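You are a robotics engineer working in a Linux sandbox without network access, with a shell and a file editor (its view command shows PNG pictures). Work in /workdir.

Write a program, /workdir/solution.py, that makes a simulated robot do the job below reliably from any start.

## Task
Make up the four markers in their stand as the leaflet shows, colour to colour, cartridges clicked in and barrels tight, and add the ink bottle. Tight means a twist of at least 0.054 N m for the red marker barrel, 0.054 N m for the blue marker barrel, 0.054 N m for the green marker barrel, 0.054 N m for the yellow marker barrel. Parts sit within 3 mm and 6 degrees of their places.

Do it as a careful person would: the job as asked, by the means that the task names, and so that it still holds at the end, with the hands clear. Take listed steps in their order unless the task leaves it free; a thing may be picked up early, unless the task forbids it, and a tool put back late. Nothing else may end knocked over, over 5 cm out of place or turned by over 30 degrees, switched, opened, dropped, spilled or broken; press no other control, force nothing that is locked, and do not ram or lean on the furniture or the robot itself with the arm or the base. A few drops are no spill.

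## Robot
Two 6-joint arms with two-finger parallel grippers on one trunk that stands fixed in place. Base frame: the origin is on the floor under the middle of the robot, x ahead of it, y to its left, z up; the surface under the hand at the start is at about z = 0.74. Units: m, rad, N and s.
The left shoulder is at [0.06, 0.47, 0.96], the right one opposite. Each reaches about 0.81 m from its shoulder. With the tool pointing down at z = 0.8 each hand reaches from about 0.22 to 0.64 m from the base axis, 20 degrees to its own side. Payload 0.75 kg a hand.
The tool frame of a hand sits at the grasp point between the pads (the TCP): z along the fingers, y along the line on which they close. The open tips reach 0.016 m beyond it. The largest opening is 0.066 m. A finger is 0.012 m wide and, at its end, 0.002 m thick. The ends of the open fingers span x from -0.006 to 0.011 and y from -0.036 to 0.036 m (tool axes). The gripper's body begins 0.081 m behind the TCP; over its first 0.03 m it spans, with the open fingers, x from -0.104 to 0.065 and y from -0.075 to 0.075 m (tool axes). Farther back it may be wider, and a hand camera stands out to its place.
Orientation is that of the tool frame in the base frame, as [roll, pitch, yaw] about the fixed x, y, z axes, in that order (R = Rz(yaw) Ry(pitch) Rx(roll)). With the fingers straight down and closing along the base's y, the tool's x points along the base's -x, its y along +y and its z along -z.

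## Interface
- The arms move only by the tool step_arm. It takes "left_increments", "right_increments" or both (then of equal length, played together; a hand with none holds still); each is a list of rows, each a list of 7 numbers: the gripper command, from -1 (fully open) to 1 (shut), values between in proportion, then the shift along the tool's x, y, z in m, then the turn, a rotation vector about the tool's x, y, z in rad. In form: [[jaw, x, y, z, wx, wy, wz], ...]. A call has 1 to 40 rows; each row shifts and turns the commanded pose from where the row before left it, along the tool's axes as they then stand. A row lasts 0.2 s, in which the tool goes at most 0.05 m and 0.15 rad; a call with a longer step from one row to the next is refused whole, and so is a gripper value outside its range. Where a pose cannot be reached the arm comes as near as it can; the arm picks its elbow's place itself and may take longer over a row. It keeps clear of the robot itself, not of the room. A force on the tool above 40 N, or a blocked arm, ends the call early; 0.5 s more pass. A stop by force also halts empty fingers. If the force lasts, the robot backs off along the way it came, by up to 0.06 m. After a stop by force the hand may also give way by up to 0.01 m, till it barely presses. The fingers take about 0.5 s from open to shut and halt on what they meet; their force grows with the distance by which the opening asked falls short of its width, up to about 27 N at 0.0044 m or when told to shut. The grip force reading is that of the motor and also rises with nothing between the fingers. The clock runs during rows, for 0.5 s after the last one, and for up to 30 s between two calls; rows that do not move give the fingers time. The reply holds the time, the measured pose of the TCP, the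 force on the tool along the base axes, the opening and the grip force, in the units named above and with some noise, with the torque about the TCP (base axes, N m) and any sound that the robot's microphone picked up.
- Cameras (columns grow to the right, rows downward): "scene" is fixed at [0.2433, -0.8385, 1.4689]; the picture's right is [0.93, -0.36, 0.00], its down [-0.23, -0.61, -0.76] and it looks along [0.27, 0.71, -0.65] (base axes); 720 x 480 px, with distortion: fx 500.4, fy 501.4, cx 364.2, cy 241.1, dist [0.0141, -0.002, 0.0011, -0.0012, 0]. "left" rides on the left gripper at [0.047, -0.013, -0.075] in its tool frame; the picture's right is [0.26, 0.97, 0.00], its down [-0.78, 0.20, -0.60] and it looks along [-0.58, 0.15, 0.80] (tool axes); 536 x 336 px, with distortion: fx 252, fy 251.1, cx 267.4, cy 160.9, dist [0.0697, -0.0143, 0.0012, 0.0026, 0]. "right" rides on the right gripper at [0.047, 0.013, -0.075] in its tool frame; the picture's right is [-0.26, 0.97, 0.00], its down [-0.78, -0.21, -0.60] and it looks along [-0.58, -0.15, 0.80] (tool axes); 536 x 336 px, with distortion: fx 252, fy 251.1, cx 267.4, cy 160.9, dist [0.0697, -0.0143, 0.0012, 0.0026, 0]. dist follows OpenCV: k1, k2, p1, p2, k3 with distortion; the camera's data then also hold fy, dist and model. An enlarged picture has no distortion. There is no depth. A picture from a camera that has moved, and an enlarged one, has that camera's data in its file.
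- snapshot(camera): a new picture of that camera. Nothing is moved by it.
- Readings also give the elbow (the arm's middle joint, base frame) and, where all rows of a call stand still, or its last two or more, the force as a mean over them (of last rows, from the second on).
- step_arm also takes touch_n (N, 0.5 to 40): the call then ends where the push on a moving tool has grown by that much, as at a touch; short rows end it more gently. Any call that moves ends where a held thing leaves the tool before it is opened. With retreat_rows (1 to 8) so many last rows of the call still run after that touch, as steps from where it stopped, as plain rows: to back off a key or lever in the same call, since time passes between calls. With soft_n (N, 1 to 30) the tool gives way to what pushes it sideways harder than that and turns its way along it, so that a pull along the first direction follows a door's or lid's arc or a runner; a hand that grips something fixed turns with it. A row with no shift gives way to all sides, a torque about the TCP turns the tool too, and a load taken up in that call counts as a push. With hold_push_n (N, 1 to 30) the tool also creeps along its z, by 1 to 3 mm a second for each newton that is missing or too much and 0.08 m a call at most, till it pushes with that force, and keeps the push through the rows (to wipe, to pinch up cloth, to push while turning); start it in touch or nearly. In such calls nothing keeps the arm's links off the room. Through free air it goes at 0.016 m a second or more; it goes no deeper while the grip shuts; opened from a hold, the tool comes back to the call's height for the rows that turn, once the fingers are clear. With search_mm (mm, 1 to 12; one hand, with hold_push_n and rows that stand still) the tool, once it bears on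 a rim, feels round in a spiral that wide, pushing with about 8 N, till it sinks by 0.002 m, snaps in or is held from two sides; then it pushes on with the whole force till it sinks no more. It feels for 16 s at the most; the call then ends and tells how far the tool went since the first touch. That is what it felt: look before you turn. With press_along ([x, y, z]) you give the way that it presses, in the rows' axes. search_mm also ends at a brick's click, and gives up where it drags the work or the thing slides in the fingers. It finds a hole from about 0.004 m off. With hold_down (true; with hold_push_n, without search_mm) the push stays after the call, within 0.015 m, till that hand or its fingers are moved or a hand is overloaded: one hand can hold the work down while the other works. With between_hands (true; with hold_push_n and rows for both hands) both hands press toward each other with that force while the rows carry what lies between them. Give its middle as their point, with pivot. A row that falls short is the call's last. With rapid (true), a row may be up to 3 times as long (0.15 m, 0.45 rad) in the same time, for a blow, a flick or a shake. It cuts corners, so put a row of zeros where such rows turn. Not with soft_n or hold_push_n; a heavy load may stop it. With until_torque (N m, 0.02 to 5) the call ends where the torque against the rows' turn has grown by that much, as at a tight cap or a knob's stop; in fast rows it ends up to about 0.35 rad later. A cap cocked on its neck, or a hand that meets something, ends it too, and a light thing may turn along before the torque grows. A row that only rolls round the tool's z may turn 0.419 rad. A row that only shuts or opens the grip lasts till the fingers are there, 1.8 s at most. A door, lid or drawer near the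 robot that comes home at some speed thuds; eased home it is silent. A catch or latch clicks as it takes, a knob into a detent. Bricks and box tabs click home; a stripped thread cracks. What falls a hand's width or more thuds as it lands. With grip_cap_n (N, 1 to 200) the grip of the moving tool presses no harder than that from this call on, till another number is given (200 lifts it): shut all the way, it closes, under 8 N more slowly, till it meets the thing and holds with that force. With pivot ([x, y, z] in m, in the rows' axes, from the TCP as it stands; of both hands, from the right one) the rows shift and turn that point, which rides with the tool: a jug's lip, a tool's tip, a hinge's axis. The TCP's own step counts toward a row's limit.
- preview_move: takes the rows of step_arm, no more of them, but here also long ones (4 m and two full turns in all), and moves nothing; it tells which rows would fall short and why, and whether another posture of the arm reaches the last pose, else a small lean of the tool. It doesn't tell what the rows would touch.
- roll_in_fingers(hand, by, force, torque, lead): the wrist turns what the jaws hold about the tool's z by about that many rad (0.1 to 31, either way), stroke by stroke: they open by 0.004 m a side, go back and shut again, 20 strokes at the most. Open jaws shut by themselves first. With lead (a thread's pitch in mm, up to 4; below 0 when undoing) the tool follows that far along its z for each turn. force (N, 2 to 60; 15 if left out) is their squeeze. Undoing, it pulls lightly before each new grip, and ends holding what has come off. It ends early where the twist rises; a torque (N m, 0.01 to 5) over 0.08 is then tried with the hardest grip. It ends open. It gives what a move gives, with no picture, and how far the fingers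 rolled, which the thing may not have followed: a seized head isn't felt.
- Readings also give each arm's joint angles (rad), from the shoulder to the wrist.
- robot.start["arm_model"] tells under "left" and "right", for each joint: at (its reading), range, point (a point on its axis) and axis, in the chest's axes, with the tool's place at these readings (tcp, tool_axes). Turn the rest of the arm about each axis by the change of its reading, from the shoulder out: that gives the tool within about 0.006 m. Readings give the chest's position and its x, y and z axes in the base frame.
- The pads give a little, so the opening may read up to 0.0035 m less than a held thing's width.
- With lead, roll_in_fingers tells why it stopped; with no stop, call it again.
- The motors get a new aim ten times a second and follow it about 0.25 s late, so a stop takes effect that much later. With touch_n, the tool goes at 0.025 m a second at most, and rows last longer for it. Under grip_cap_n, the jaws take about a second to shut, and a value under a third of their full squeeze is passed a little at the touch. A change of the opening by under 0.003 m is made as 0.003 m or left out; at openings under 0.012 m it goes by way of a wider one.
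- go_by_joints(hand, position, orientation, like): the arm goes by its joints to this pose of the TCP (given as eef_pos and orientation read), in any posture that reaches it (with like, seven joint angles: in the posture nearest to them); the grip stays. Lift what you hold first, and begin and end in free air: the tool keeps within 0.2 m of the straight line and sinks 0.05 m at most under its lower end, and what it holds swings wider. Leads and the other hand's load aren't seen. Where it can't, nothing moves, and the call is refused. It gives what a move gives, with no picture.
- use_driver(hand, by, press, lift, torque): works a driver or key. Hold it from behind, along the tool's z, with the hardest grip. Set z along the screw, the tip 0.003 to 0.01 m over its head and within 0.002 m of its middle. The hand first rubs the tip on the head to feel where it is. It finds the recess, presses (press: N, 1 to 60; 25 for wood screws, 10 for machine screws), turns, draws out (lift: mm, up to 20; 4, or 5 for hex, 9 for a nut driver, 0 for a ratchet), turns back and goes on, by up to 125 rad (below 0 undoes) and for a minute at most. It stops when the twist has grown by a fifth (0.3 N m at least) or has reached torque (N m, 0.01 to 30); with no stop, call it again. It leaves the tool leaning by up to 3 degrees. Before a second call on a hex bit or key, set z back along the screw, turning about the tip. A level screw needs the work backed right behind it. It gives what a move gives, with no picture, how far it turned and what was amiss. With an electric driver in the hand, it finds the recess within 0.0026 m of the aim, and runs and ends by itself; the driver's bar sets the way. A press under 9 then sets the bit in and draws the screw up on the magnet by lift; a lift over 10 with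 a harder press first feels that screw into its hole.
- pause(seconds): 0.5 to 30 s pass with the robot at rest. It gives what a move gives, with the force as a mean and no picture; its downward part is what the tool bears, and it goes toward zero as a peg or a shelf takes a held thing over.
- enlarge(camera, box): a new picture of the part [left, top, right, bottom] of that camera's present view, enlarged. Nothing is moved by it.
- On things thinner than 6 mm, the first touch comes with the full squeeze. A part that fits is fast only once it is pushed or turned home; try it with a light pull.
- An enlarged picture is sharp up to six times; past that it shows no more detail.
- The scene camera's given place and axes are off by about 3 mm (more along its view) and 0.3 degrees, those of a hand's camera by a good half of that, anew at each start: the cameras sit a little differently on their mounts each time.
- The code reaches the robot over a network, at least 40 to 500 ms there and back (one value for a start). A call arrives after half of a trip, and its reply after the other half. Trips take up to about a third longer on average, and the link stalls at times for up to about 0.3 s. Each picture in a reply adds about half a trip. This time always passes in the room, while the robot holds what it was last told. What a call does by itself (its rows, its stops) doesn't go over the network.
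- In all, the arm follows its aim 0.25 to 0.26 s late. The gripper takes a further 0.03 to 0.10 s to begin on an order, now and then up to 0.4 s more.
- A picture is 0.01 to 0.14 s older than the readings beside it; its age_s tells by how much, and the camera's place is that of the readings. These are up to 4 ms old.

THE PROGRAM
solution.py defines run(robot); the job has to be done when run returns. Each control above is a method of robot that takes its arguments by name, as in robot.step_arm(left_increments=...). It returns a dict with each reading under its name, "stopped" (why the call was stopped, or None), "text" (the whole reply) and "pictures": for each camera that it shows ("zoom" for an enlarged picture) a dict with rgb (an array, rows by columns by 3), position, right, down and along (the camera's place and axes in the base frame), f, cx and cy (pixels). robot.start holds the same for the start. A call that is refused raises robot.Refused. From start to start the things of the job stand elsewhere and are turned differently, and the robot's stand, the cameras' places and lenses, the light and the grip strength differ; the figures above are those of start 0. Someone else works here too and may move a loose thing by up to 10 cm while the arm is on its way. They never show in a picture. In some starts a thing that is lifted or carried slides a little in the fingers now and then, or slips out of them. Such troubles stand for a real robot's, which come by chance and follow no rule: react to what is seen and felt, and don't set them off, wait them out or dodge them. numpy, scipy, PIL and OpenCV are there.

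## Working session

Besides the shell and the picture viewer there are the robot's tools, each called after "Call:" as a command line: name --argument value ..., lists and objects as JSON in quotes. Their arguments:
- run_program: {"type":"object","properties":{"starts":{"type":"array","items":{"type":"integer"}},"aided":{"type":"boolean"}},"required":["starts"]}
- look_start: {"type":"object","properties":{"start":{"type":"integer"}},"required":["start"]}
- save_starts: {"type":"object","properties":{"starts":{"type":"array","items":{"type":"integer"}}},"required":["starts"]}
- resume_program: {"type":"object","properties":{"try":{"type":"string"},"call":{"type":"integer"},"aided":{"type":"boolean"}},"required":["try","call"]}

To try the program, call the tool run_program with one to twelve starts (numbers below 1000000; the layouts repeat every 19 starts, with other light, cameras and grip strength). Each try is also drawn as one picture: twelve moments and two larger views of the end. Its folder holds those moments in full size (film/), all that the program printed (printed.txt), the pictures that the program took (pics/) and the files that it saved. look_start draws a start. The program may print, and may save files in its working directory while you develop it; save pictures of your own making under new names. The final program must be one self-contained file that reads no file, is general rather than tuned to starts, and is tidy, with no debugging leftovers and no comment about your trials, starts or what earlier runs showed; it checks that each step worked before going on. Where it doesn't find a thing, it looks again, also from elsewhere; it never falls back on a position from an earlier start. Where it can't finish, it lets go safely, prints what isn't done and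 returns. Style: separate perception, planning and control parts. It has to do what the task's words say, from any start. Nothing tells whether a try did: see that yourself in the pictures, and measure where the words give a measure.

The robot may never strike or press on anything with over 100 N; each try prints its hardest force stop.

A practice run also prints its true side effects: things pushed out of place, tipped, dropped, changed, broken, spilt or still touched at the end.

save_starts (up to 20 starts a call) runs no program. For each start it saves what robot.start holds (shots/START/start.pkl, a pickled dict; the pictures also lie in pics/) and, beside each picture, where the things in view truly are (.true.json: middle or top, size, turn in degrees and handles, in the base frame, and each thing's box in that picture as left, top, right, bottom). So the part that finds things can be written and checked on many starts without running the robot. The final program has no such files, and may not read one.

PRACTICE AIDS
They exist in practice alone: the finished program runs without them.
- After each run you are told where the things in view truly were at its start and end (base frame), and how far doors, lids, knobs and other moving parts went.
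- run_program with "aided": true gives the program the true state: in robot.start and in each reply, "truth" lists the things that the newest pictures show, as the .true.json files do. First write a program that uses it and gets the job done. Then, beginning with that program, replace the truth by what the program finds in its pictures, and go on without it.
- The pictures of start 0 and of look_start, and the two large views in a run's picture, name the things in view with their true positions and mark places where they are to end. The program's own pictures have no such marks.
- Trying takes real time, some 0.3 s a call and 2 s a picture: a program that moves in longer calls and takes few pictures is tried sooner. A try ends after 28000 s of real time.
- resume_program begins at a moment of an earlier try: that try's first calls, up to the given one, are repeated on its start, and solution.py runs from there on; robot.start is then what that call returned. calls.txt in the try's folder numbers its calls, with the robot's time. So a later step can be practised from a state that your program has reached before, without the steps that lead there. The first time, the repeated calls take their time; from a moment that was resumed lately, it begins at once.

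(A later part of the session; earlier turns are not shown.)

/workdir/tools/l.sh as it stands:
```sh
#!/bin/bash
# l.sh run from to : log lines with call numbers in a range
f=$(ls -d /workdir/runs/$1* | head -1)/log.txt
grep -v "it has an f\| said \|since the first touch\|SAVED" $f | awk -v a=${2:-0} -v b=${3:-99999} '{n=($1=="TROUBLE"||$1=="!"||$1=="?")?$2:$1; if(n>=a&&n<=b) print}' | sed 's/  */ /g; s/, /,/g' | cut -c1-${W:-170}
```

Call:
run_program --starts '[0,1,4,7,11,12]' --aided true

```text
start 0: the program ran to its end; ended at 2403 s after 1408 calls; force stops 0; side effects: none; picture: runs/040_start0/film.png
truly, at the start (base frame, m): marker stand middle [0.543, -0.091, 0.76], turned -55.0 degrees; red nib unit middle [0.335, 0.198, 0.748], turned 1.0 degrees; blue nib unit middle [0.473, 0.161, 0.756], turned -107.0 degrees; green nib unit middle [0.474, 0.299, 0.756], turned 130.0 degrees; yellow nib unit middle [0.331, 0.254, 0.748], turned -17.0 degrees; ink bottle middle [0.383, -0.433, 0.779], turned -154.0 degrees; red ink cartridge middle [0.561, 0.174, 0.779], turned -90.0 degrees; red marker barrel middle [0.527, -0.506, 0.789], turned -89.0 degrees; blue ink cartridge middle [0.561, 0.29, 0.779], turned -90.0 degrees; blue marker barrel middle [0.525, -0.416, 0.789], turned -89.0 degrees; green ink cartridge middle [0.561, 0.116, 0.779], turned -90.0 degrees; green marker barrel middle [0.44, -0.418, 0.789], turned -89.0 degrees; yellow ink cartridge middle [0.561, 0.232, 0.779], turned -90.0 degrees; yellow marker barrel middle [0.442, -0.508, 0.789], turned -89.0 degrees; parts board middle [0.506, 0.205, 0.753], turned -90.0 degrees
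truly, at the end (base frame, m): marker stand middle [0.537, -0.112, 0.76], turned -40.0 degrees; red nib unit middle [0.458, -0.045, 0.775], turned 21.0 degrees; blue nib unit middle [0.497, -0.079, 0.775], turned -40.0 degrees; green nib unit middle [0.537, -0.112, 0.775], turned 140.0 degrees; yellow nib unit middle [0.576, -0.146, 0.775], turned 20.0 degrees; ink bottle middle [0.618, -0.181, 0.8], turned 19.0 degrees; red marker barrel middle [0.458, -0.045, 0.833], turned -97.0 degrees; blue ink cartridge middle [0.505, 0.415, 0.745], turned 83.0 degrees; blue marker barrel middle [0.526, -0.417, 0.789], turned -89.0 degrees; green marker barrel middle [0.537, -0.112, 0.833], turned -9.0 degrees; yellow marker barrel middle [0.576, -0.146, 0.833], turned 96.0 degrees; parts board middle [0.543, -0.486, 0.752], turned -89.0 degrees
setback: the blue nib unit didn't go in
   at call 310
setback: the blue ink cartridge didn't go in
   at call 680
setback: the blue ink cartridge doesn't show in its seat
   at call 717
setback: the stand isn't where it was
   at call 863
setback: the stand isn't where it was
   at call 872
setback: the stand isn't where it was
   at call 880
setback: the blue ink cartridge isn't where it was
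   at call 900
setback: the blue ink cartridge isn't where it was
   at call 914
setback: the yellow marker barrel isn't down in its seat
   at call 1163
setback: the yellow marker barrel isn't down in its seat
   at call 1215
not fitted: blue ink cartridge, blue marker barrel
cpu 102

start 1: the program ran to its end; ended at 2314 s after 1441 calls; force stops 0; side effects: none; picture: runs/040_start1/film.png
truly, at the start (base frame, m): marker stand middle [0.489, 0.055, 0.76], turned 7.0 degrees; red nib unit middle [0.412, 0.44, 0.756], turned 45.0 degrees; blue nib unit middle [0.325, 0.358, 0.749], turned 106.0 degrees; green nib unit middle [0.452, 0.365, 0.756], turned -179.0 degrees; yellow nib unit middle [0.374, 0.369, 0.756], turned -7.0 degrees; ink bottle middle [0.522, -0.402, 0.779], turned 159.0 degrees; red ink cartridge middle [0.561, 0.324, 0.779], turned -90.0 degrees; red marker barrel middle [0.493, -0.343, 0.789], turned -87.0 degrees; blue ink cartridge middle [0.561, 0.44, 0.779], turned -90.0 degrees; blue marker barrel middle [0.488, -0.253, 0.789], turned -87.0 degrees; green ink cartridge middle [0.561, 0.266, 0.779], turned -90.0 degrees; green marker barrel middle [0.403, -0.258, 0.789], turned -87.0 degrees; yellow ink cartridge middle [0.561, 0.382, 0.779], turned -90.0 degrees; yellow marker barrel middle [0.408, -0.347, 0.789], turned -87.0 degrees; parts board middle [0.506, 0.355, 0.753], turned -90.0 degrees; parts board middle [0.507, -0.322, 0.752], turned -87.0 degrees
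truly, at the end (base frame, m): marker stand middle [0.487, 0.067, 0.76], turned 16.0 degrees; red nib unit middle [0.386, 0.039, 0.775], turned 16.0 degrees; blue nib unit middle [0.436, 0.053, 0.775], turned -44.0 degrees; green nib unit middle [0.486, 0.067, 0.775], turned 16.0 degrees; yellow nib unit middle [0.536, 0.081, 0.775], turned -164.0 degrees; ink bottle middle [0.588, 0.097, 0.8], turned -73.0 degrees; red marker barrel middle [0.386, 0.039, 0.833], turned -63.0 degrees; blue marker barrel middle [0.436, 0.053, 0.833], turned -71.0 degrees; green marker barrel middle [0.486, 0.067, 0.833], turned -162.0 degrees; yellow marker barrel middle [0.536, 0.081, 0.833], turned -78.0 degrees; parts board middle [0.505, 0.355, 0.753], turned -90.0 degrees; parts board middle [0.506, -0.322, 0.752], turned -87.0 degrees
setback: the red nib unit didn't go in
   at call 542
setback: the yellow marker barrel isn't down in its seat
   at call 1188
all parts are fitted
cpu 114

start 4: the program ran to its end; ended at 2441 s after 1310 calls; force stops 0; side effects: none; picture: runs/040_start4/film.png
truly, at the start (base frame, m): marker stand middle [0.481, -0.139, 0.76], turned 172.0 degrees; red nib unit middle [0.334, 0.166, 0.756], turned 162.0 degrees; blue nib unit middle [0.376, 0.27, 0.756], turned -18.0 degrees; green nib unit middle [0.414, 0.246, 0.756], turned -81.0 degrees; ink bottle middle [0.455, -0.525, 0.779], turned 77.0 degrees; red ink cartridge middle [0.514, 0.179, 0.779], turned -85.0 degrees; red marker barrel middle [0.457, -0.462, 0.789], turned -82.0 degrees; blue ink cartridge middle [0.504, 0.295, 0.779], turned -85.0 degrees; blue marker barrel middle [0.445, -0.373, 0.789], turned -82.0 degrees; green ink cartridge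 middle [0.519, 0.122, 0.779], turned -85.0 degrees; green marker barrel middle [0.361, -0.384, 0.789], turned -82.0 degrees; yellow ink cartridge middle [0.509, 0.237, 0.779], turned -85.0 degrees; yellow marker barrel middle [0.373, -0.473, 0.789], turned -82.0 degrees; parts board middle [0.457, 0.205, 0.753], turned -85.0 degrees; parts board middle [0.469, -0.44, 0.752], turned -82.0 degrees
truly, at the end (base frame, m): marker stand middle [0.494, -0.148, 0.76], turned 163.0 degrees; red nib unit middle [0.593, -0.178, 0.775], turned 163.0 degrees; blue nib unit middle [0.543, -0.163, 0.775], turned 163.0 degrees; green nib unit middle [0.493, -0.148, 0.775], turned 163.0 degrees; yellow nib unit middle [0.444, -0.132, 0.775], turned 105.0 degrees; ink bottle middle [0.392, -0.117, 0.8], turned -60.0 degrees; red ink cartridge middle [0.593, -0.178, 0.823], turned -41.0 degrees; red marker barrel middle [0.593, -0.178, 0.833], turned 113.0 degrees; blue ink cartridge middle [0.543, -0.163, 0.823], turned -45.0 degrees; blue marker barrel middle [0.543, -0.163, 0.833], turned 81.0 degrees; green ink cartridge middle [0.493, -0.148, 0.823], turned -44.0 degrees; green marker barrel middle [0.493, -0.148, 0.833], turned 82.0 degrees; yellow ink cartridge middle [0.444, -0.132, 0.823], turned -97.0 degrees; yellow marker barrel middle [0.444, -0.132, 0.833], turned 84.0 degrees; parts board middle [0.467, -0.44, 0.752], turned -82.0 degrees
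setback: the green nib unit didn't go in
   at call 451
setback: the stand isn't where it was
   at call 721
setback: the green marker barrel didn't go in
   at call 957
setback: the ink bottle didn't go in
   at call 1262
all parts are fitted
cpu 89

start 7: the program ran to its end; ended at 3382 s after 2005 calls; force stops 27, the hardest at 53 N; side effects: none; picture: runs/040_start7/film.png
truly, at the start (base frame, m): marker stand middle [0.471, -0.164, 0.76], turned 93.0 degrees; red nib unit middle [0.358, 0.22, 0.756], turned -113.0 degrees; blue nib unit middle [0.432, 0.058, 0.756], turned 22.0 degrees; green nib unit middle [0.354, 0.087, 0.756], turned 150.0 degrees; yellow nib unit middle [0.364, 0.166, 0.756], turned 176.0 degrees; ink bottle middle [0.542, -0.466, 0.779], turned -109.0 degrees; red ink cartridge middle [0.564, 0.122, 0.779], turned -86.0 degrees; red marker barrel middle [0.479, -0.53, 0.789], turned -98.0 degrees; blue ink cartridge middle [0.556, 0.238, 0.779], turned -86.0 degrees; blue marker barrel middle [0.492, -0.441, 0.789], turned -98.0 degrees; green ink cartridge middle [0.569, 0.064, 0.779], turned -86.0 degrees; green marker barrel middle [0.408, -0.428, 0.789], turned -98.0 degrees; yellow ink cartridge middle [0.56, 0.18, 0.779], turned -86.0 degrees; yellow marker barrel middle [0.395, -0.517, 0.789], turned -98.0 degrees; parts board middle [0.507, 0.149, 0.753], turned -86.0 degrees; parts board middle [0.497, -0.512, 0.752], turned -98.0 degrees
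truly, at the end (base frame, m): marker stand middle [0.407, -0.246, 0.759], turned 3.0 degrees; red nib unit middle [0.303, -0.251, 0.774], turned -57.0 degrees; blue nib unit middle [0.355, -0.248, 0.774], turned -117.0 degrees; green nib unit middle [0.407, -0.245, 0.774], turned 63.0 degrees; yellow nib unit middle [0.459, -0.243, 0.775], turned 64.0 degrees; ink bottle middle [0.513, -0.24, 0.799], turned -42.0 degrees; red marker barrel middle [0.302, -0.251, 0.831], turned 105.0 degrees; blue marker barrel middle [0.354, -0.248, 0.832], turned -144.0 degrees; green ink cartridge middle [0.412, -0.221, 0.784], turned 31.0 degrees; green marker barrel middle [0.407, -0.428, 0.789], turned -98.0 degrees; yellow marker barrel middle [0.46, -0.242, 0.841], turned -77.0 degrees; parts board middle [0.495, -0.512, 0.752], turned -98.0 degrees
setback: the fingers didn't get to the red nib unit
   at call 511
setback: the fingers didn't get to the red nib unit
   at call 541
setback: the fingers didn't get to the red nib unit
   at call 571
setback: the blue nib unit doesn't show in its seat
   at call 686
setback: the blue nib unit isn't where it was
   at call 819
setback: the red nib unit isn't where it was
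   at call 945
setback: the green ink cartridge doesn't show in its seat
   at call 1328
setback: the green ink cartridge isn't in the fingers
   at call 1416
setback: the green ink cartridge isn't where it was
   at call 1434
setback: there is no way to take the green ink cartridge
   at call 1444
setback: the green ink cartridge isn't where it was
   at call 1456
setback: there is no way to take the green ink cartridge
   at call 1466
setback: there is no way to take the green ink cartridge
   at call 1475
setback: the yellow marker barrel isn't held as it should be
   at call 1701
setback: the yellow marker barrel isn't held as it should be
   at call 1710
setback: the yellow marker barrel isn't held as it should be
   at call 1719
setback: the yellow marker barrel can't be put in as it is held
   at call 1771
setback: the yellow marker barrel can't be handed over as it is held
   at call 1778
setback: the yellow marker barrel can't be handed over as it is held
   at call 1781
setback: the stand isn't where it was
   at call 1809
setback: the stand isn't where it was
   at call 1883
setback: the stand isn't to be found
   at call 1906
setback: the stand isn't where it was
   at call 1909
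setback: the yellow marker barrel isn't down in its seat
   at call 1951
not fitted: green ink cartridge, green marker barrel, yellow marker barrel
the stand isn't back in its place
cpu 218

start 11: the program ran to its end; ended at 2620 s after 1668 calls; force stops 1, the hardest at 40 N; side effects: none; picture: runs/040_start11/film.png
truly, at the start (base frame, m): marker stand middle [0.55, -0.042, 0.76], turned -110.0 degrees; red nib unit middle [0.371, 0.232, 0.756], turned -160.0 degrees; blue nib unit middle [0.377, 0.322, 0.756], turned -16.0 degrees; green nib unit middle [0.403, 0.269, 0.756], turned 11.0 degrees; yellow nib unit middle [0.322, 0.25, 0.756], turned -128.0 degrees; ink bottle middle [0.493, -0.334, 0.779], turned -173.0 degrees; red ink cartridge middle [0.506, 0.221, 0.779], turned -91.0 degrees; red marker barrel middle [0.441, -0.372, 0.789], turned -88.0 degrees; blue ink cartridge middle [0.508, 0.337, 0.779], turned -91.0 degrees; blue marker barrel middle [0.437, -0.282, 0.789], turned -88.0 degrees; green ink cartridge middle [0.505, 0.163, 0.779], turned -91.0 degrees; green marker barrel middle [0.352, -0.286, 0.789], turned -88.0 degrees; yellow ink cartridge middle [0.507, 0.279, 0.779], turned -91.0 degrees; yellow marker barrel middle [0.356, -0.376, 0.789], turned -88.0 degrees; parts board middle [0.452, 0.253, 0.753], turned -91.0 degrees
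truly, at the end (base frame, m): marker stand middle [0.536, -0.047, 0.76], turned -118.0 degrees; red nib unit middle [0.585, 0.045, 0.775], turned -118.0 degrees; blue nib unit middle [0.56, -0.001, 0.775], turned -58.0 degrees; green nib unit middle [0.536, -0.047, 0.775], turned -118.0 degrees; yellow nib unit middle [0.511, -0.093, 0.775], turned -118.0 degrees; ink bottle middle [0.485, -0.144, 0.802], turned 162.0 degrees; red ink cartridge middle [0.559, 0.041, 0.785], turned -147.0 degrees; red marker barrel middle [0.439, -0.373, 0.789], turned -87.0 degrees; blue ink cartridge middle [0.56, -0.001, 0.823], turned -47.0 degrees; blue marker barrel middle [0.56, -0.001, 0.833], turned 157.0 degrees; green ink cartridge middle [0.536, -0.047, 0.823], turned -36.0 degrees; green marker barrel middle [0.536, -0.047, 0.833], turned 156.0 degrees; yellow ink cartridge middle [0.511, -0.093, 0.823], turned -27.0 degrees; yellow marker barrel middle [0.511, -0.093, 0.833], turned 163.0 degrees; parts board middle [0.452, -0.352, 0.752], turned -87.0 degrees; parts board middle [0.452, 0.253, 0.753], turned -91.0 degrees
setback: the red nib unit didn't go in
   at call 257
setback: the red nib unit didn't go in
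   at call 317
setback: the green nib unit didn't go in
   at call 465
setback: the red ink cartridge doesn't show in its seat
   at call 728
setback: the red ink cartridge isn't where it was
   at call 929
setback: the red ink cartridge isn't where it was
   at call 942
setback: the red ink cartridge isn't where it was
   at call 955
setback: the red ink cartridge isn't where it was
   at call 968
setback: the red ink cartridge isn't where it was
   at call 981
setback: the red ink cartridge isn't where it was
   at call 994
setback: the blue marker barrel isn't down in its seat
   at call 1047
setback: the yellow marker barrel isn't down in its seat
   at call 1200
setback: the yellow marker barrel isn't down in its seat
   at call 1349
setback: the yellow marker barrel didn't go in
   at call 1377
setback: the yellow marker barrel isn't down in its seat
   at call 1418
not fitted: red ink cartridge, red marker barrel
cpu 127

start 12: the program ran to its end; ended at 3226 s after 1861 calls; force stops 0; side effects: none; picture: runs/040_start12/film.png
truly, at the start (base frame, m): marker stand middle [0.587, -0.179, 0.76], turned 99.0 degrees; red nib unit middle [0.338, 0.095, 0.756], turned -58.0 degrees; blue nib unit middle [0.385, 0.093, 0.756], turned 179.0 degrees; green nib unit middle [0.417, 0.173, 0.756], turned 154.0 degrees; yellow nib unit middle [0.262, 0.179, 0.748], turned -18.0 degrees; ink bottle middle [0.524, -0.494, 0.779], turned 29.0 degrees; red ink cartridge middle [0.509, 0.123, 0.779], turned -92.0 degrees; red marker barrel middle [0.458, -0.525, 0.789], turned -82.0 degrees; blue ink cartridge middle [0.513, 0.238, 0.779], turned -92.0 degrees; blue marker barrel middle [0.446, -0.436, 0.789], turned -82.0 degrees; green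 ink cartridge middle [0.507, 0.065, 0.779], turned -92.0 degrees; green marker barrel middle [0.362, -0.447, 0.789], turned -82.0 degrees; yellow ink cartridge middle [0.511, 0.18, 0.779], turned -92.0 degrees; yellow marker barrel middle [0.374, -0.536, 0.789], turned -82.0 degrees; parts board middle [0.455, 0.155, 0.753], turned -92.0 degrees; parts board middle [0.471, -0.503, 0.752], turned -82.0 degrees
truly, at the end (base frame, m): marker stand middle [0.558, -0.185, 0.76], turned 96.0 degrees; red nib unit middle [0.569, -0.289, 0.775], turned 156.0 degrees; blue nib unit middle [0.563, -0.237, 0.775], turned 96.0 degrees; green nib unit middle [0.558, -0.186, 0.775], turned 157.0 degrees; yellow nib unit middle [0.552, -0.134, 0.775], turned -24.0 degrees; ink bottle middle [0.53, -0.077, 0.8], turned 97.0 degrees; red marker barrel middle [0.569, -0.289, 0.833], turned -13.0 degrees; blue marker barrel middle [0.563, -0.237, 0.833], turned 13.0 degrees; green marker barrel middle [0.558, -0.186, 0.833], turned -9.0 degrees; yellow marker barrel middle [0.552, -0.134, 0.833], turned 76.0 degrees; parts board middle [0.468, -0.503, 0.752], turned -82.0 degrees
setback: the yellow nib unit didn't go in
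   at call 381
setback: the yellow nib unit didn't go in
   at call 463
setback: the yellow nib unit didn't go in
   at call 556
setback: the yellow ink cartridge didn't go in
   at call 994
setback: the yellow marker barrel didn't go in
   at call 1402
setback: the ink bottle doesn't show in its seat
   at call 1641
setback: the ink bottle isn't where it was
   at call 1677
setback: the ink bottle isn't where it was
   at call 1710
setback: the ink bottle isn't where it was
   at call 1743
setback: the ink bottle isn't where it was
   at call 1776
setback: the ink bottle isn't where it was
   at call 1809
setback: the ink bottle isn't where it was
   at call 1842
not fitted: ink bottle
cpu 195
```

```bash
cd /workdir && ls runs | tail -7 && for s in 0 1 4 7 11 12; do echo "== $s"; grep -E "TROUBLE|done|pick|stroke" runs/040_start$s/log.txt | sed 's/  */ /g; s/, /,/g; s/ink cartridge/C/; s/marker barrel/B/; s/nib unit/N/; s/ merit.*tilt/ t/; s/ cpu.*//; s/\[.attempt.*//' | cut -c1-90 | tr '\n' ';' | cut -c1-2600; echo; done
```

```text
039_start9
040_start0
040_start1
040_start11
040_start12
040_start4
040_start7
== 0
59 stroke L red [-0.137 -0.014 0. ] lean 20 to [ 0.438 -0.072 -0.5365];86 stroke L red [-0.137 -0.015 0. ] lean 20 to [ 0.4358 -0.0703 -0.5299];117 pick green N L t 0 open 35 240.0;190 done green N ([0.0,0.0,-0.5],0.0,0) 346.7;194 pick blue N L t 10 open 35 358.6;TROUBLE 310 trouble the blue N didn't go in ['advance','deliver','insert'];353 done blue N ([0.1,-0.4,-0.5],0.0,0) 572.6;357 pick yellow N L t 0 open 26 RESTAGE 585.8;372 pick yellow N L t 20 open 35 611.9;432 done yellow N ([0.4,-0.5,-0.5],0.0,0) 694.1;436 pick red N L t 0 open 66 RESTAGE 710.0;453 pick red N L t 20 open 35 738.6;517 done red N ([0.6,0.5,-0.5],-1.0,0) 823.4;521 pick red C L t 15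 open 25 838.0;578 done red C ([-0.2,0.1,-0.0],-19.0,0) 916.3;582 pick blue C L t 15 open 25 927.7;TROUBLE 680 trouble the blue C didn't go in ['advance','deliver','insert'];TROUBLE 717 trouble the blue C doesn't show in its seat ['advance','deliver','check_seat'];730 pick green C L t 25 open 25 1137.5;792 done green C ([0.0,0.0,-0.0],16.0,0) 1224.5;796 pick yellow C L t 36 open 25 1235.0;846 done yellow C ([0.4,-0.5,-0.0],-26.0,0) 1309.7;850 pick blue C L t 0 open 25 1324.7;TROUBLE 863 trouble the stand isn't where it was ['advance','deliver','insert','approach_s;TROUBLE 872 trouble the stand isn't where it was ['advance','deliver','insert','approach_s;TROUBLE 880 trouble the stand isn't where it was ['advance','deliver','insert','approach_s;TROUBLE 900 trouble the blue C isn't where it was ['advance','fetch','inspect'];TROUBLE 914 trouble the blue C isn't where it was ['advance','fetch','inspect'];922 pick red B R t 0 open 35 1502.1;1016 done red B ([-0.2,0.1,-0.0],4.0,0) 1697.5;1019 pick green B R t 10 open 35 1707.0;1126 done green B ([0.0,0.0,-0.0],-28.0,0) 1916.0;1129 pick yellow B R t 10 open 35 1925.7;TROUBLE 1163 trouble the yellow B isn't down in its seat ['advance','deliver','check_seat';1171 pick yellow B R t 11 open 35 1996.5;TROUBLE 1215 trouble the yellow B isn't down in its seat ['advance','deliver','check_seat';1223 pick yellow B R t 11 open 35 2073.3;1318 done yellow B ([-0.5,-0.0,-0.0],18.0,0) 2267.1;1318 stroke L side [-0.16 -0. -0.02] [ 0.124 -0.018 0. ] lean 30 to [ 0.5434 -0.1068 -0.70;1351 pick ink bottle R t 40 open 37 2332.6;1394 done ink bottle ([0.4,-0.8,0.5],-1.0,0) 2388.5;

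== 1
60 stroke L side [ 0.04 0.07 -0.02] [-0.038 -0.171 0. ] lean 30 to [ 0.4459 -0.1054 -0.091;94 stroke R recess [-0.06 0.018 0. ] lean 20 to [ 0.428 -0.0958 0.0421];157 pick blue N L t 33 open 35 305.4;259 done blue N ([-0.0,-0.1,-0.5],-1.0,0) 432.0;263 pick green N L t 20 open 35 444.7;338 done green N ([-0.0,-1.0,-0.5],0.0,0) 544.9;342 pick yellow N L t 20 open 35 556.2;402 done yellow N ([0.0,0.1,-0.5],-1.0,0) 636.7;406 pick red N L t 0 open 30 RESTAGE 648.2;424 pick red N L t 20 open 35 675.6;TROUBLE 542 trouble the red N didn't go in ['advance','deliver','insert'];606 done red N ([-0.0,-0.2,-0.5],-1.0,0) 887.0;610 pick red C L t 20 open 25 900.1;662 done red C ([-0.0,-0.2,-0.0],-30.0,0) 966.5;666 pick blue C L t 25 open 25 977.8;727 done blue C ([-0.0,-0.1,-0.0],-14.0,0) 1057.4;731 pick green C L t 30 open 25 1067.8;789 done green C ([-0.0,-1.0,-0.0],2.0,0) 1143.7;793 pick yellow C L t 42 open 25 1153.3;856 done yellow C ([0.0,0.1,-0.0],3.0,0) 1233.4;860 pick red B R t 0 open 35 1247.1;950 done red B ([-0.0,-1.2,-0.0],-18.0,0) 1425.8;953 pick blue B R t 0 open 35 1435.2;1042 done blue B ([-0.0,-0.1,-0.0],-27.0,0) 1606.8;1045 pick green B R t 0 open 35 1616.3;1141 done green B ([-0.0,-0.0,-0.0],3.0,0) 1798.2;1144 pick yellow B R t 10 open 35 1802.9;TROUBLE 1188 trouble the yellow B isn't down in its seat ['advance','deliver','check_seat';1196 pick yellow B R t 8 open 35 1873.5;1312 done yellow B ([-1.0,0.1,-0.0],26.0,0) 2124.3;1316 pick ink bottle R t 10 open 37 2138.3;1344 done ink bottle ([-4.0,-0.8,2.5],-30.0,10) 2174.3;1344 stroke R side [-0. -0.07 -0.02] [0.051 0.154 0. ] lean 30 to [0.4692 0.0577 0.2007];1375 stroke R side [-0.16 0. -0.02] [0.064 0.108 0. ] lean 40 to [0.4716 0.0876 0.4751];1402 stroke L side [ 0.11 0.07 -0.02] [ 0.033 -0.053 0. ] lean 20 to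 [0.4878 0.0654 0.3129;

== 4
59 stroke R recess [-0.09 0.12 0. ] lean 10 to [ 0.3809 -0.0562 2.6545];95 pick red N L t 20 open 35 229.4;150 done red N ([-0.4,0.9,-0.5],0.0,0) 320.6;154 pick blue N L t 20 open 30 338.6;223 done blue N ([0.0,0.0,-0.5],0.0,0) 445.5;227 pick yellow N L t 22 open 35 458.8;314 done yellow N ([-0.9,-0.5,-0.5],1.0,0) 593.0;318 pick green N L t 0 open 30 RESTAGE 611.9;337 pick green N L t 20 open 35 643.7;TROUBLE 451 trouble the green N didn't go in ['advance','deliver','insert'];483 done green N ([-0.9,-0.5,-0.5],1.0,0) 867.9;487 pick yellow C L t 15 open 25 884.5;543 done yellow C ([-0.9,-0.5,-0.0],-22.0,0) 967.8;547 pick green C L t 20 open 25 979.5;645 done green C ([-0.0,0.0,-0.0],-27.0,0) 1120.5;649 pick blue C L t 30 open 25 1131.6;699 done blue C ([0.0,0.0,-0.0],-28.0,0) 1211.0;703 pick red C L t 42 open 25 1221.0;TROUBLE 721 trouble the stand isn't where it was ['advance','deliver','insert','align','st;760 done red C ([0.1,0.0,-0.0],-24.0,0) 1325.5;763 pick red B R t 0 open 35 1335.5;856 done red B ([-0.4,0.9,-0.0],11.0,0) 1543.6;859 pick blue B R t 0 open 35 1552.3;937 done blue B ([0.0,0.0,-0.0],-22.0,0) 1734.6;940 pick green B R t 0 open 35 1744.2;TROUBLE 957 trouble the green B didn't go in ['advance','deliver','insert'];1039 done green B ([-0.0,0.0,-0.0],-21.0,0) 1966.0;1042 pick yellow B R t 0 open 35 1975.4;1135 done yellow B ([-0.0,-0.0,-0.0],-19.0,0) 2181.3;1135 stroke R recess [ 0.105 -0.107 0. ] lean 20 to [ 0.493 -0.1514 2.8113];1167 pick ink bottle R t 0 open 37 2232.9;TROUBLE 1262 trouble the ink bottle didn't go in ['advance','deliver','insert'];1293 done ink bottle ([0.6,0.2,0.5],17.0,0) 2421.9;

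== 7
61 stroke R red [-0.175 -0.01 0. ] lean 0 to [ 0.3631 -0.1892 0.9766];92 stroke R side [-0.16 0.02 -0.02] [0.033 0.107 0. ] lean 20 to [ 0.4244 -0.1151 0.667 ];110 stroke R side [-0.16 0. -0.02] [0.024 0.058 0. ] lean 10 to [ 0.427 -0.1125 0.7369];124 stroke R side [-0.16 0. -0.02] [0.024 0.058 0. ] lean 10 to [ 0.4269 -0.1124 0.7368];138 stroke R side [-0.16 0. -0.02] [0.024 0.058 0. ] lean 10 to [ 0.4269 -0.1126 0.7369];153 stroke R side [-0.16 0. -0.02] [0.024 0.058 0. ] lean 10 to [ 0.427 -0.1124 0.7369];168 stroke R side [-0.16 0. -0.02] [0.024 0.058 0. ] lean 10 to [ 0.427 -0.1125 0.7363];183 stroke R side [-0.16 -0. -0.02] [0.024 0.058 0. ] lean 10 to [ 0.4271 -0.1113 0.7336];201 pick yellow N L t 20 open 35 421.4;213 stroke R side [-0.16 0. -0.02] [0.024 0.058 0. ] lean 10 to [ 0.4272 -0.1117 0.7336];230 stroke R side [-0.16 0.02 -0.02] [0.024 0.058 0. ] lean 10 to [ 0.4293 -0.1152 0.6919];244 stroke R side [-0.16 0.02 -0.02] [0.024 0.058 0. ] lean 10 to [ 0.4295 -0.1154 0.6922];258 stroke R side [-0.16 0.02 -0.02] [0.025 0.057 0. ] lean 10 to [ 0.4302 -0.1146 0.687 ];275 stroke R side [-0.16 0. -0.02] [0.021 0.045 0. ] lean 10 to [ 0.4255 -0.1131 0.7072];289 stroke R side [-0.16 0. -0.02] [0.021 0.045 0. ] lean 10 to [ 0.4262 -0.1127 0.705 ];303 stroke R side [-0.16 0. -0.02] [0.022 0.045 0. ] lean 10 to [ 0.4274 -0.1111 0.7013];317 stroke R side [-0.16 0.02 -0.02] [0.022 0.045 0. ] lean 10 to [ 0.4297 -0.1138 0.6703];385 stroke R side [-0.16 -0.02 -0.02] [0.017 0.034 0. ] lean 10 to [ 0.4214 -0.1139 0.726 ;399 stroke R side [-0.16 -0.02 -0.02] [0.017 0.034 0. ] lean 10 to [ 0.4225 -0.1127 0.7274;413 stroke R side [-0.16 0. -0.02] [0.017 0.034 0. ] lean 10 to [ 0.4262 -0.1127 0.7025];428 stroke R side [-0.16 0. -0.02] [0.017 0.034 0. ] lean 10 to [ 0.4268 -0.1122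 0.7011];442 stroke R side [-0.16 0.02 -0.02] [0.017 0.033 0. ] lean 10 to [ 0.4289 -0.1139 0.677 ];456 stroke R side [-0.16 0.02 -0.02] [0.017 0.033 0. ] lean 10 to [ 0.4305 -0.1117 0.6712];471 stroke R side [-0.16 -0.02 -0.02] [0.012 0.022 0. ] lean 10 to [ 0.4242 -0.1125 0.7088;486 stroke R side [-0.16 -0.02 -0.02] [0.012 0.022 0. ] lean 10 to [ 0.4247 -0.1122 0.7088;500 done yellow N ([0.4,0.8,-0.5],0.0,0) 970.3;504 pick red N L t 20 open 35 979.4;TROUBLE 511 trouble the fingers didn't get to the red N ['advance','fetch','take'];516 stroke R side [-0.16 -0.02 -0.02] [0.012 0.022 0. ] lean 10 to [ 0.4249 -0.112 0.7087];534 pick red N L t 20 open 35 1036.6;TROUBLE 541 trouble the fingers didn't get to the red N ['advance','fetch','take'];546 stroke R side [-0.16 -0.02 -0.02] [0.012 0.0

== 11
60 stroke R recess [-0.175 0.013 0. ] lean 0 to [ 0.4278 -0.0601 -2.4927];93 stroke L side [-0.16 -0.02 -0.02] [-0.053 -0.07 0. ] lean 30 to [ 0.3715 -0.1259 -2.653;114 stroke R recess [-0.063 -0.04 0. ] lean 10 to [ 0.359 -0.1178 -2.5768];141 pick red N L t 20 open 35 284.9;TROUBLE 257 trouble the red N didn't go in ['advance','deliver','insert'];TROUBLE 317 trouble the red N didn't go in ['advance','deliver','insert'];346 done red N ([-0.1,1.4,-0.5],0.0,0) 556.9;350 pick green N L t 20 open 35 567.9;TROUBLE 465 trouble the green N didn't go in ['advance','deliver','insert'];501 done green N ([0.0,0.0,-0.5],0.0,0) 762.9;505 pick yellow N L t 20 open 35 774.2;575 done yellow N ([0.2,0.4,-0.5],0.0,0) 871.3;579 pick blue N L t 20 open 30 881.3;643 done blue N ([-0.5,0.9,-0.5],-1.0,0) 967.0;647 pick red C L t 30 open 25 980.4;TROUBLE 728 trouble the red C doesn't show in its seat ['advance','deliver','check_seat'];742 pick blue C L t 30 open 25 1103.7;808 done blue C ([-0.5,0.9,-0.0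],11.0,0) 1190.9;812 pick green C L t 30 open 25 1202.3;876 done green C ([-0.8,0.5,-0.0],21.0,0) 1286.5;880 pick yellow C L t 30 open 25 1297.4;926 done yellow C ([0.2,0.4,-0.0],-30.0,0) 1362.7;TROUBLE 929 trouble the red C isn't where it was ['advance','fetch','inspect'];TROUBLE 942 trouble the red C isn't where it was ['advance','fetch','inspect'];TROUBLE 955 trouble the red C isn't where it was ['advance','fetch','inspect'];TROUBLE 968 trouble the red C isn't where it was ['advance','fetch','inspect'];TROUBLE 981 trouble the red C isn't where it was ['advance','fetch','inspect'];TROUBLE 994 trouble the red C isn't where it was ['advance','fetch','inspect'];1003 pick blue B R t 0 open 35 1515.9;TROUBLE 1047 trouble the blue B isn't down in its seat ['advance','deliver','check_seat'];1055 pick green B R t 0 open 35 1597.9;1149 done green B ([0.5,0.8,-0.0],-26.0,0) 1794.0;1152 pick yellow B R t 0 open 35 1801.7;TROUBLE 1200 trouble the yellow B isn't down in its seat ['advance','deliver','check_seat';1208 pick blue B R t 2 open 35 1882.9;1298 done blue B ([-0.2,-0.4,-0.0],-24.0,0) 2057.6;1301 pick yellow B R t 2 open 35 2063.7;TROUBLE 1349 trouble the yellow B isn't down in its seat ['advance','deliver','check_seat';1357 pick yellow B R t 0 open 35 2137.7;TROUBLE 1377 trouble the yellow B didn't go in ['advance','deliver','insert'];TROUBLE 1418 trouble the yellow B isn't down in its seat ['advance','deliver','check_seat';1426 pick yellow B R t 2 open 35 2234.0;1511 done yellow B ([-0.4,-0.4,-0.0],-18.0,0) 2411.4;1511 stroke R side [ 0.16 0.02 -0.02] [0.095 0.06 0. ] lean 30 to [

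== 12
60 stroke R red [-0.162 0.016 0. ] lean 20 to [ 0.4841 -0.171 1.0985];91 stroke R side [-0.07 -0.07 -0.02] [-0.107 0.064 0. ] lean 10 to [ 0.4242 -0.1204 0.5951;123 pick green N L t 20 open 35 255.9;213 done green N ([0.0,0.0,-0.5],-1.0,0) 387.3;217 pick blue N L t 0 open 30 400.9;272 done blue N ([0.4,-0.5,-0.5],0.0,0) 479.4;276 pick yellow N L t 42 open 35 491.0;TROUBLE 381 trouble the yellow N didn't go in ['advance','deliver','insert'];TROUBLE 463 trouble the yellow N didn't go in ['advance','deliver','insert'];TROUBLE 556 trouble the yellow N didn't go in ['advance','deliver','insert'];575 pick yellow N L t 0 open 35 893.5;646 done yellow N ([0.5,-0.0,-0.5],-1.0,0) 997.6;650 pick red N L t 0 open 66 RESTAGE 1013.3;668 pick red N L t 20 open 35 1046.4;798 done red N ([-0.1,-0.4,-0.5],-2.0,0) 1220.4;814 pick green C R t 42 open 25 1248.1;864 done green C ([0.0,-0.0,-0.0],28.0,0) 1315.4;868 pick blue C L t 42 open 25 1330.5;916 done blue C ([0.4,-0.5,-0.0],23.0,0) 1401.3;920 pick yellow C L t 42 open 25 1412.0;TROUBLE 994 trouble the yellow C didn't go in ['advance','deliver','insert'];1042 done yellow C ([-0.4,0.5,-0.0],-29.0,0) 1585.5;1046 pick red C L t 37 open 25 1595.2;1113 done red C ([-0.1,-0.4,-0.0],17.0,0) 1686.4;1116 pick red B R t 0 open 35 1695.7;1195 done red B ([-0.1,-0.4,-0.0],13.0,0) 1871.3;1198 pick blue B R t 0 open 35 1878.3;1288 done blue B ([0.4,-0.5,-0.0],-23.0,0) 2064.4;1291 pick green B R t 0 open 35 2072.8;1379 done green B ([0.0,-0.0,-0.0],15.0,0) 2254.9;1382 pick yellow B R t 10 open 35 2260.7;TROUBLE 1402 trouble the yellow B didn't go in ['advance','deliver','insert'];1507 done yellow B ([-0.4,0.5,-0.0],-20.0,0) 2512.9;1507 stroke R side [-0.11 0.07 -0.02] [ 0.052 -0.085 0. ] lean 20 to [ 0.4668 -0.1666 0.93;1532 stroke R side [-0.11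 0.07 -0.02] [ 0.062 -0.043 0. ] lean 30 to [ 0.5044 -0.1789 1.25;1556 stroke R side [-0.07 0.07 -0.02] [ 0.084 -0.026 0. ] lean 40 to [ 0.5641 -0.1883 1.56;1583 pick ink bottle R t 40 open 37 2643.0;TROUBLE 1641 trouble the ink bottle doesn't show in its seat ['advance','deliver','check_s;TROUBLE 1677 trouble the ink bottle isn't where it was ['advance','fetch','inspect'];TROUBLE 1710 trouble the ink bottle isn't where it was ['advance','fetch','inspect'];TROUBLE 1743 trouble the ink bottle isn't where it was ['advance','fetch','inspect'];TROUBLE 1776 trouble the ink bottle isn't where it was ['advance','fetch','inspect'];TROUBLE 1809 trouble the ink bottle isn't where it was ['advance','fetch','inspect'];TROUBLE 1842 trouble the ink bottle isn't where it was ['advance','fetch','inspect'];
```

```bash
cd /workdir && for s in 0 1 4 7 11 12; do d=runs/040_start$s; echo $s $(stat -c %y $d/view_001* | cut -c12-19) $(stat -c %y $d/log.txt | cut -c12-19) $(du -sh $d | cut -f1); done; df -h /workdir | tail -1; tools/l.sh 040_start0 582 717 | sed 's/ lag.*//' | tr '\n' ';' | cut -c1-5000
```

```text
0 23:26:35 00:19:40 261M
1 23:26:36 00:21:09 271M
4 23:26:38 00:22:22 249M
7 23:26:47 00:37:34 330M
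11 23:26:33 00:26:00 295M
12 23:26:47 00:38:39 333M
/dev/vda        252G  4.5G   77G   6% /
 582 inspect v87 ([0.1,-1.8,-1.6,-0.8,-0.4,-0.0],0.98,57) ([0.56,0.29,0.779],-90.0,0);582 pick blue ink cartridge L merit 2.14 tilt 15 open 25 927.7; 592 take l [-1.0,-1.2,5.2]; 593 shut l [-0.7,-1.4,5.7]; 594 lifted l [0.4,0.4,-0.6]; 595 held v88 ([-0.9,-0.1,1.8,-1.3,-0.3,-0.0],0.88,79) ([0.559,0.291,0.814],-64.0,0); 597 stand v89 ([1.7,-0.6,-1.2,-0.0,0.1,-0.3],0.99,131) ; 599 held v90 ([-0.2,-0.5,-1.5,0.9,1.0,-0.0],0.95,86) ([0.388,-0.042,0.844],-32.0,2); 601 stand v91 ([-1.0,0.3,0.4,-0.0,-0.2,0.1],1.0,126) ; 605 align l [0.1,-0.3,1.1]; 605 align l [0.1,-0.3,1.1]; 606 lower l [0.6,0.1,18.5]; 607 press l [-2.3,5.2,7.8]; 608 press l [-2.5,5.9,7.6]; 615 align l [1.1,-1.5,-3.3]; 619 align l [0.6,-2.1,-4.6]; 620 lower l [1.9,-4.3,12.2]; 621 lower l [2.6,-5.4,10.7]; 622 press l [2.5,-5.3,7.5]; 629 align l [-0.5,-1.3,-7.2]; 630 lower l [-0.6,-1.3,10.6]; 631 press l [-1.3,-0.5,7.4]; 638 align l [-0.8,-0.3,-4.1]; 642 align l [1.4,-2.3,-4.6]; 643 lower l [1.9,-2.8,12.8]; 644 press l [0.9,-1.4,7.3]; 645 press l [0.8,-1.1,7.2]; 652 align l [-0.5,0.5,-4.7]; 656 align l [0.5,-1.0,-4.8]; 657 lower l [1.9,-3.1,13.4]; 658 press l [0.9,-1.7,6.9]; 659 press l [0.1,-0.6,6.7]; 666 align l [0.7,-1.8,-7.8]; 667 lower l [1.8,-3.5,9.9]; 668 press l [0.6,-2.9,7.0]; 675 align l [-1.2,0.3,-7.0]; 676 lower l [-1.2,0.5,10.3]; 677 press l [-2.4,1.6,6.8];TROUBLE 680 trouble the blue ink cartridge didn't go in ['advance','deliver','insert']; 686 locate v92 ([0.2,0.3,-0.1,1.5,-0.3,-0.0],0.98,314) (([0.434,-0.065,0.76],-28.0,0),array([ 0.4373,-0.0633,-0.4815])); 689 stand v93 ([-0.5,-0.5,1.0,-0.1,0.2,0.1],0.97,146) ; 691 held v94 ([-0.8,-9.0,-1.3,-6.6,1.0,0.1],0.92,82) ([0.386,-0.043,0.845],-42.0,7); 693 stand v95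 ([0.6,0.4,0.4,0.0,-0.1,0.1],1.0,119) ; 697 align l [1.4,-0.6,-0.4]; 701 align l [-0.9,0.0,0.2]; 702 lower l [1.1,-1.2,18.0]; 703 press l [-1.7,3.3,4.7]; 704 press l [-2.4,3.8,4.7]; 709 stand v96 ([-0.2,0.1,1.1,-0.0,-0.0,-0.0],1.0,187) ; 710 seat v97 ([-1.4,1.0,8.3,-2.8,-6.0,0.0],0.27,30) ([-22.1,98.8,-78.0],-28.0,90); 713 stand v98 ([-0.0,-0.1,-0.0,-0.2,-0.0,-0.0],0.99,284) ; 714 seat v99 ([-0.4,-0.2,-2.7,0.3,-1.1,0.0],0.23,20) ([-22.1,98.8,-78.0],-28.0,90); 716 stand v100 ([0.7,0.1,-0.5,0.1,-0.0,0.0],0.99,326) ; 717 seat v101 ([-0.6,-0.1,-3.5,0.0,-1.7,-0.0],0.21,18) ([-22.1,98.8,-78.0],-28.0,90);TROUBLE 717 trouble the blue ink cartridge doesn't show in its seat ['advance','deliver','check_seat'];
```

```bash
cd /workdir && tools/l.sh 040_start11 647 728 | sed 's/ lag.*//' | tr '\n' ';' | cut -c1-3500; echo; echo; tools/l.sh 040_start7 1255 1328 | sed 's/ lag.*//' | tr '\n' ';' | cut -c1-3500; cat tools/m.py
```

```text
 647 inspect v86 ([2.0,-1.0,-0.7,-0.7,-0.2,0.0],0.93,54) ([0.506,0.221,0.779],-91.0,0);647 pick red ink cartridge L merit 1.9 tilt 30 open 25 980.4; 658 take l [0.7,-0.2,3.0]; 659 shut l [-0.2,-0.7,3.6]; 660 lifted l [-1.7,0.7,-1.1]; 661 held v87 ([0.1,0.8,1.5,-0.6,-0.5,-0.0],0.95,88) ([0.505,0.221,0.813],-91.0,0); 663 stand v88 ([-1.0,1.0,0.4,-0.1,0.0,0.1],0.93,244) ; 665 held v89 ([-0.1,-0.1,-0.4,0.5,0.4,-0.0],0.95,88) ([0.444,-0.064,0.843],-73.0,1); 667 stand v90 ([0.3,0.1,0.0,-0.0,-0.0,-0.0],0.95,59) ; 671 align l [-0.2,0.2,1.4]; 671 align l [-0.2,0.2,1.4]; 672 lower l [-0.5,-1.1,16.9]; 673 lower l [-0.4,-0.9,16.7]; 674 press l [-2.1,4.4,8.3]; 675 press l [-2.9,6.3,8.4]; 682 align l [0.1,0.0,-1.9]; 682 align l [0.1,0.0,-1.9]; 683 lower l [0.5,-0.5,15.5]; 684 press l [0.4,4.4,8.1]; 685 press l [0.6,5.6,8.1]; 692 align l [-0.1,-0.1,-6.9]; 693 lower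 l [0.5,-0.9,10.8]; 694 press l [-0.5,3.3,6.2]; 695 press l [-1.2,7.0,4.9]; 702 align l [-0.2,0.2,-1.4]; 702 align l [-0.2,0.2,-1.4]; 703 lower l [0.1,-0.8,12.8]; 704 lower l [1.1,-1.4,10.9]; 705 lower l [1.9,-3.1,8.6]; 706 press l [-1.4,5.0,-7.4]; 707 press l [-4.1,11.9,-16.6]; 708 press l [-6.7,17.2,-23.4]; 709 press l [-9.2,22.9,-29.4]; 710 press l [-9.9,26.8,-33.0]; 711 press l [-10.2,28.8,-34.9]; 712 press l [-13.1,34.4,-42.1]; 713 press l [-15.4,39.6,-48.3]; 714 press l [-21.5,48.8,-60.3]; 715 press l [-21.5,49.1,-60.4]; 720 stand v91 ([0.2,-0.3,0.1,-0.0,0.2,0.1],0.9,185) ; 721 seat v92 ([-0.4,-0.5,6.9,0.1,-0.2,-0.0],0.23,26) ([10.8,-20.8,-38.0],-29.0,90); 724 stand v93 ([-0.4,1.0,-0.8,0.3,0.1,-0.1],0.92,207) ; 725 seat v94 ([0.2,-0.3,-3.1,0.8,0.5,-0.0],0.26,22) ([10.8,-20.8,-38.0],-29.0,90); 727 stand v95 ([0.3,-0.6,0.4,0.0,0.1,-0.0],0.87,252) ; 728 seat v96 ([-0.2,-0.3,-2.1,0.7,-0.7,-0.0],0.27,23) ([10.8,-20.8,-38.0],-29.0,90);TROUBLE 728 trouble the red ink cartridge doesn't show in its seat ['advance','deliver','check_seat'];


 1255 align l [0.5,-0.3,-3.7]; 1256 lower l [1.9,-1.8,14.2]; 1257 press l [-0.0,0.7,7.9]; 1258 press l [-1.4,2.8,7.7]; 1265 align l [1.1,0.5,-3.3]; 1269 align l [-0.3,1.1,-6.4]; 1270 lower l [1.4,-0.8,12.0]; 1271 press l [0.3,1.1,7.8]; 1279 align l [0.9,0.7,0.5]; 1283 align l [-0.5,-0.3,1.5]; 1284 lower l [-0.2,-0.9,17.6]; 1285 lower l [0.0,-0.5,12.6]; 1286 lower l [0.7,-1.0,11.4]; 1287 press l [-0.9,2.0,7.2]; 1294 align l [-0.3,-0.1,-6.2]; 1295 lower l [-0.2,-1.0,10.8]; 1296 press l [-2.1,2.4,6.3]; 1297 press l [-3.0,3.0,5.9]; 1301 align l [-0.3,-0.3,-1.8]; 1301 align l [-0.3,-0.3,-1.8]; 1302 lower l [0.5,1.3,13.6]; 1303 lower l [1.0,1.4,9.4]; 1304 lower l [1.7,0.3,9.1]; 1305 press l [-1.8,6.4,-4.9]; 1306 press l [-2.1,12.8,-13.9]; 1307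 press l [-2.4,18.3,-20.9]; 1308 press l [-3.7,21.6,-23.6]; 1309 press l [-5.2,26.9,-28.2]; 1310 press l [-7.9,31.9,-33.2]; 1311 press l [-10.5,35.8,-38.2]; 1312 press l [-13.3,40.5,-45.5]; 1313 press l [-16.2,44.9,-53.4]; 1314 press l [-17.4,46.8,-58.1]; 1315 press l [-17.7,47.0,-58.2]; 1320 stand v148 ([1.2,-0.0,-2.4,0.0,-0.1,-0.2],0.79,90) ; 1321 seat v149 ([0.1,-0.1,12.0,0.1,0.1,-0.0],0.07,8) ([3.0,18.9,-38.0],-30.0,90); 1324 stand v150 ([-2.3,0.7,-0.5,-0.1,-0.1,0.2],0.98,270) ; 1325 seat v151 ([-0.0,-0.5,5.0,-1.2,0.0,-0.0],0.15,13) ([3.0,18.9,-38.0],-30.0,90); 1327 stand v152 ([-0.7,-0.3,0.3,0.0,0.1,-0.0],0.98,307) ; 1328 seat v153 ([-0.0,-0.3,-0.0,-0.4,0.0,0.0],0.16,11) ([3.0,18.9,-38.0],-30.0,90);TROUBLE 1328 trouble the green ink cartridge doesn't show in its seat ['advance','deliver','check_seat'];
exec(open('/workdir/tools/dev.py').read())
V=views('',os.environ.get('RUN'));sel=[]
for a in sys.argv[1:]:
    sel+=[v for v in V if (a.isdigit() and int(v.file.split('view_')[1][:3])==int(a)) or v.tag==a]
sel=(sel or V)[:12];ims=[]
for v in sel:
    K={k.kind:k for k in(NIB,CARTRIDGE,BARREL,BOTTLE)}.get(v.x.get('kind'));T=v.x.get('T')
    im=u8(v) if T is None or os.environ.get('RAW') else draw(v,(lambda e:K.outline(e,v.x['colour'])) if K else stand_outline,T)
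    ims.append(cv2.resize(im,(536,336),interpolation=cv2.INTER_AREA))
print([v.file.split('view_')[1][:-4] for v in sel]);mont(ims,'v/a.png',min(3,len(ims)),float(os.environ.get('SC',.9)))
```

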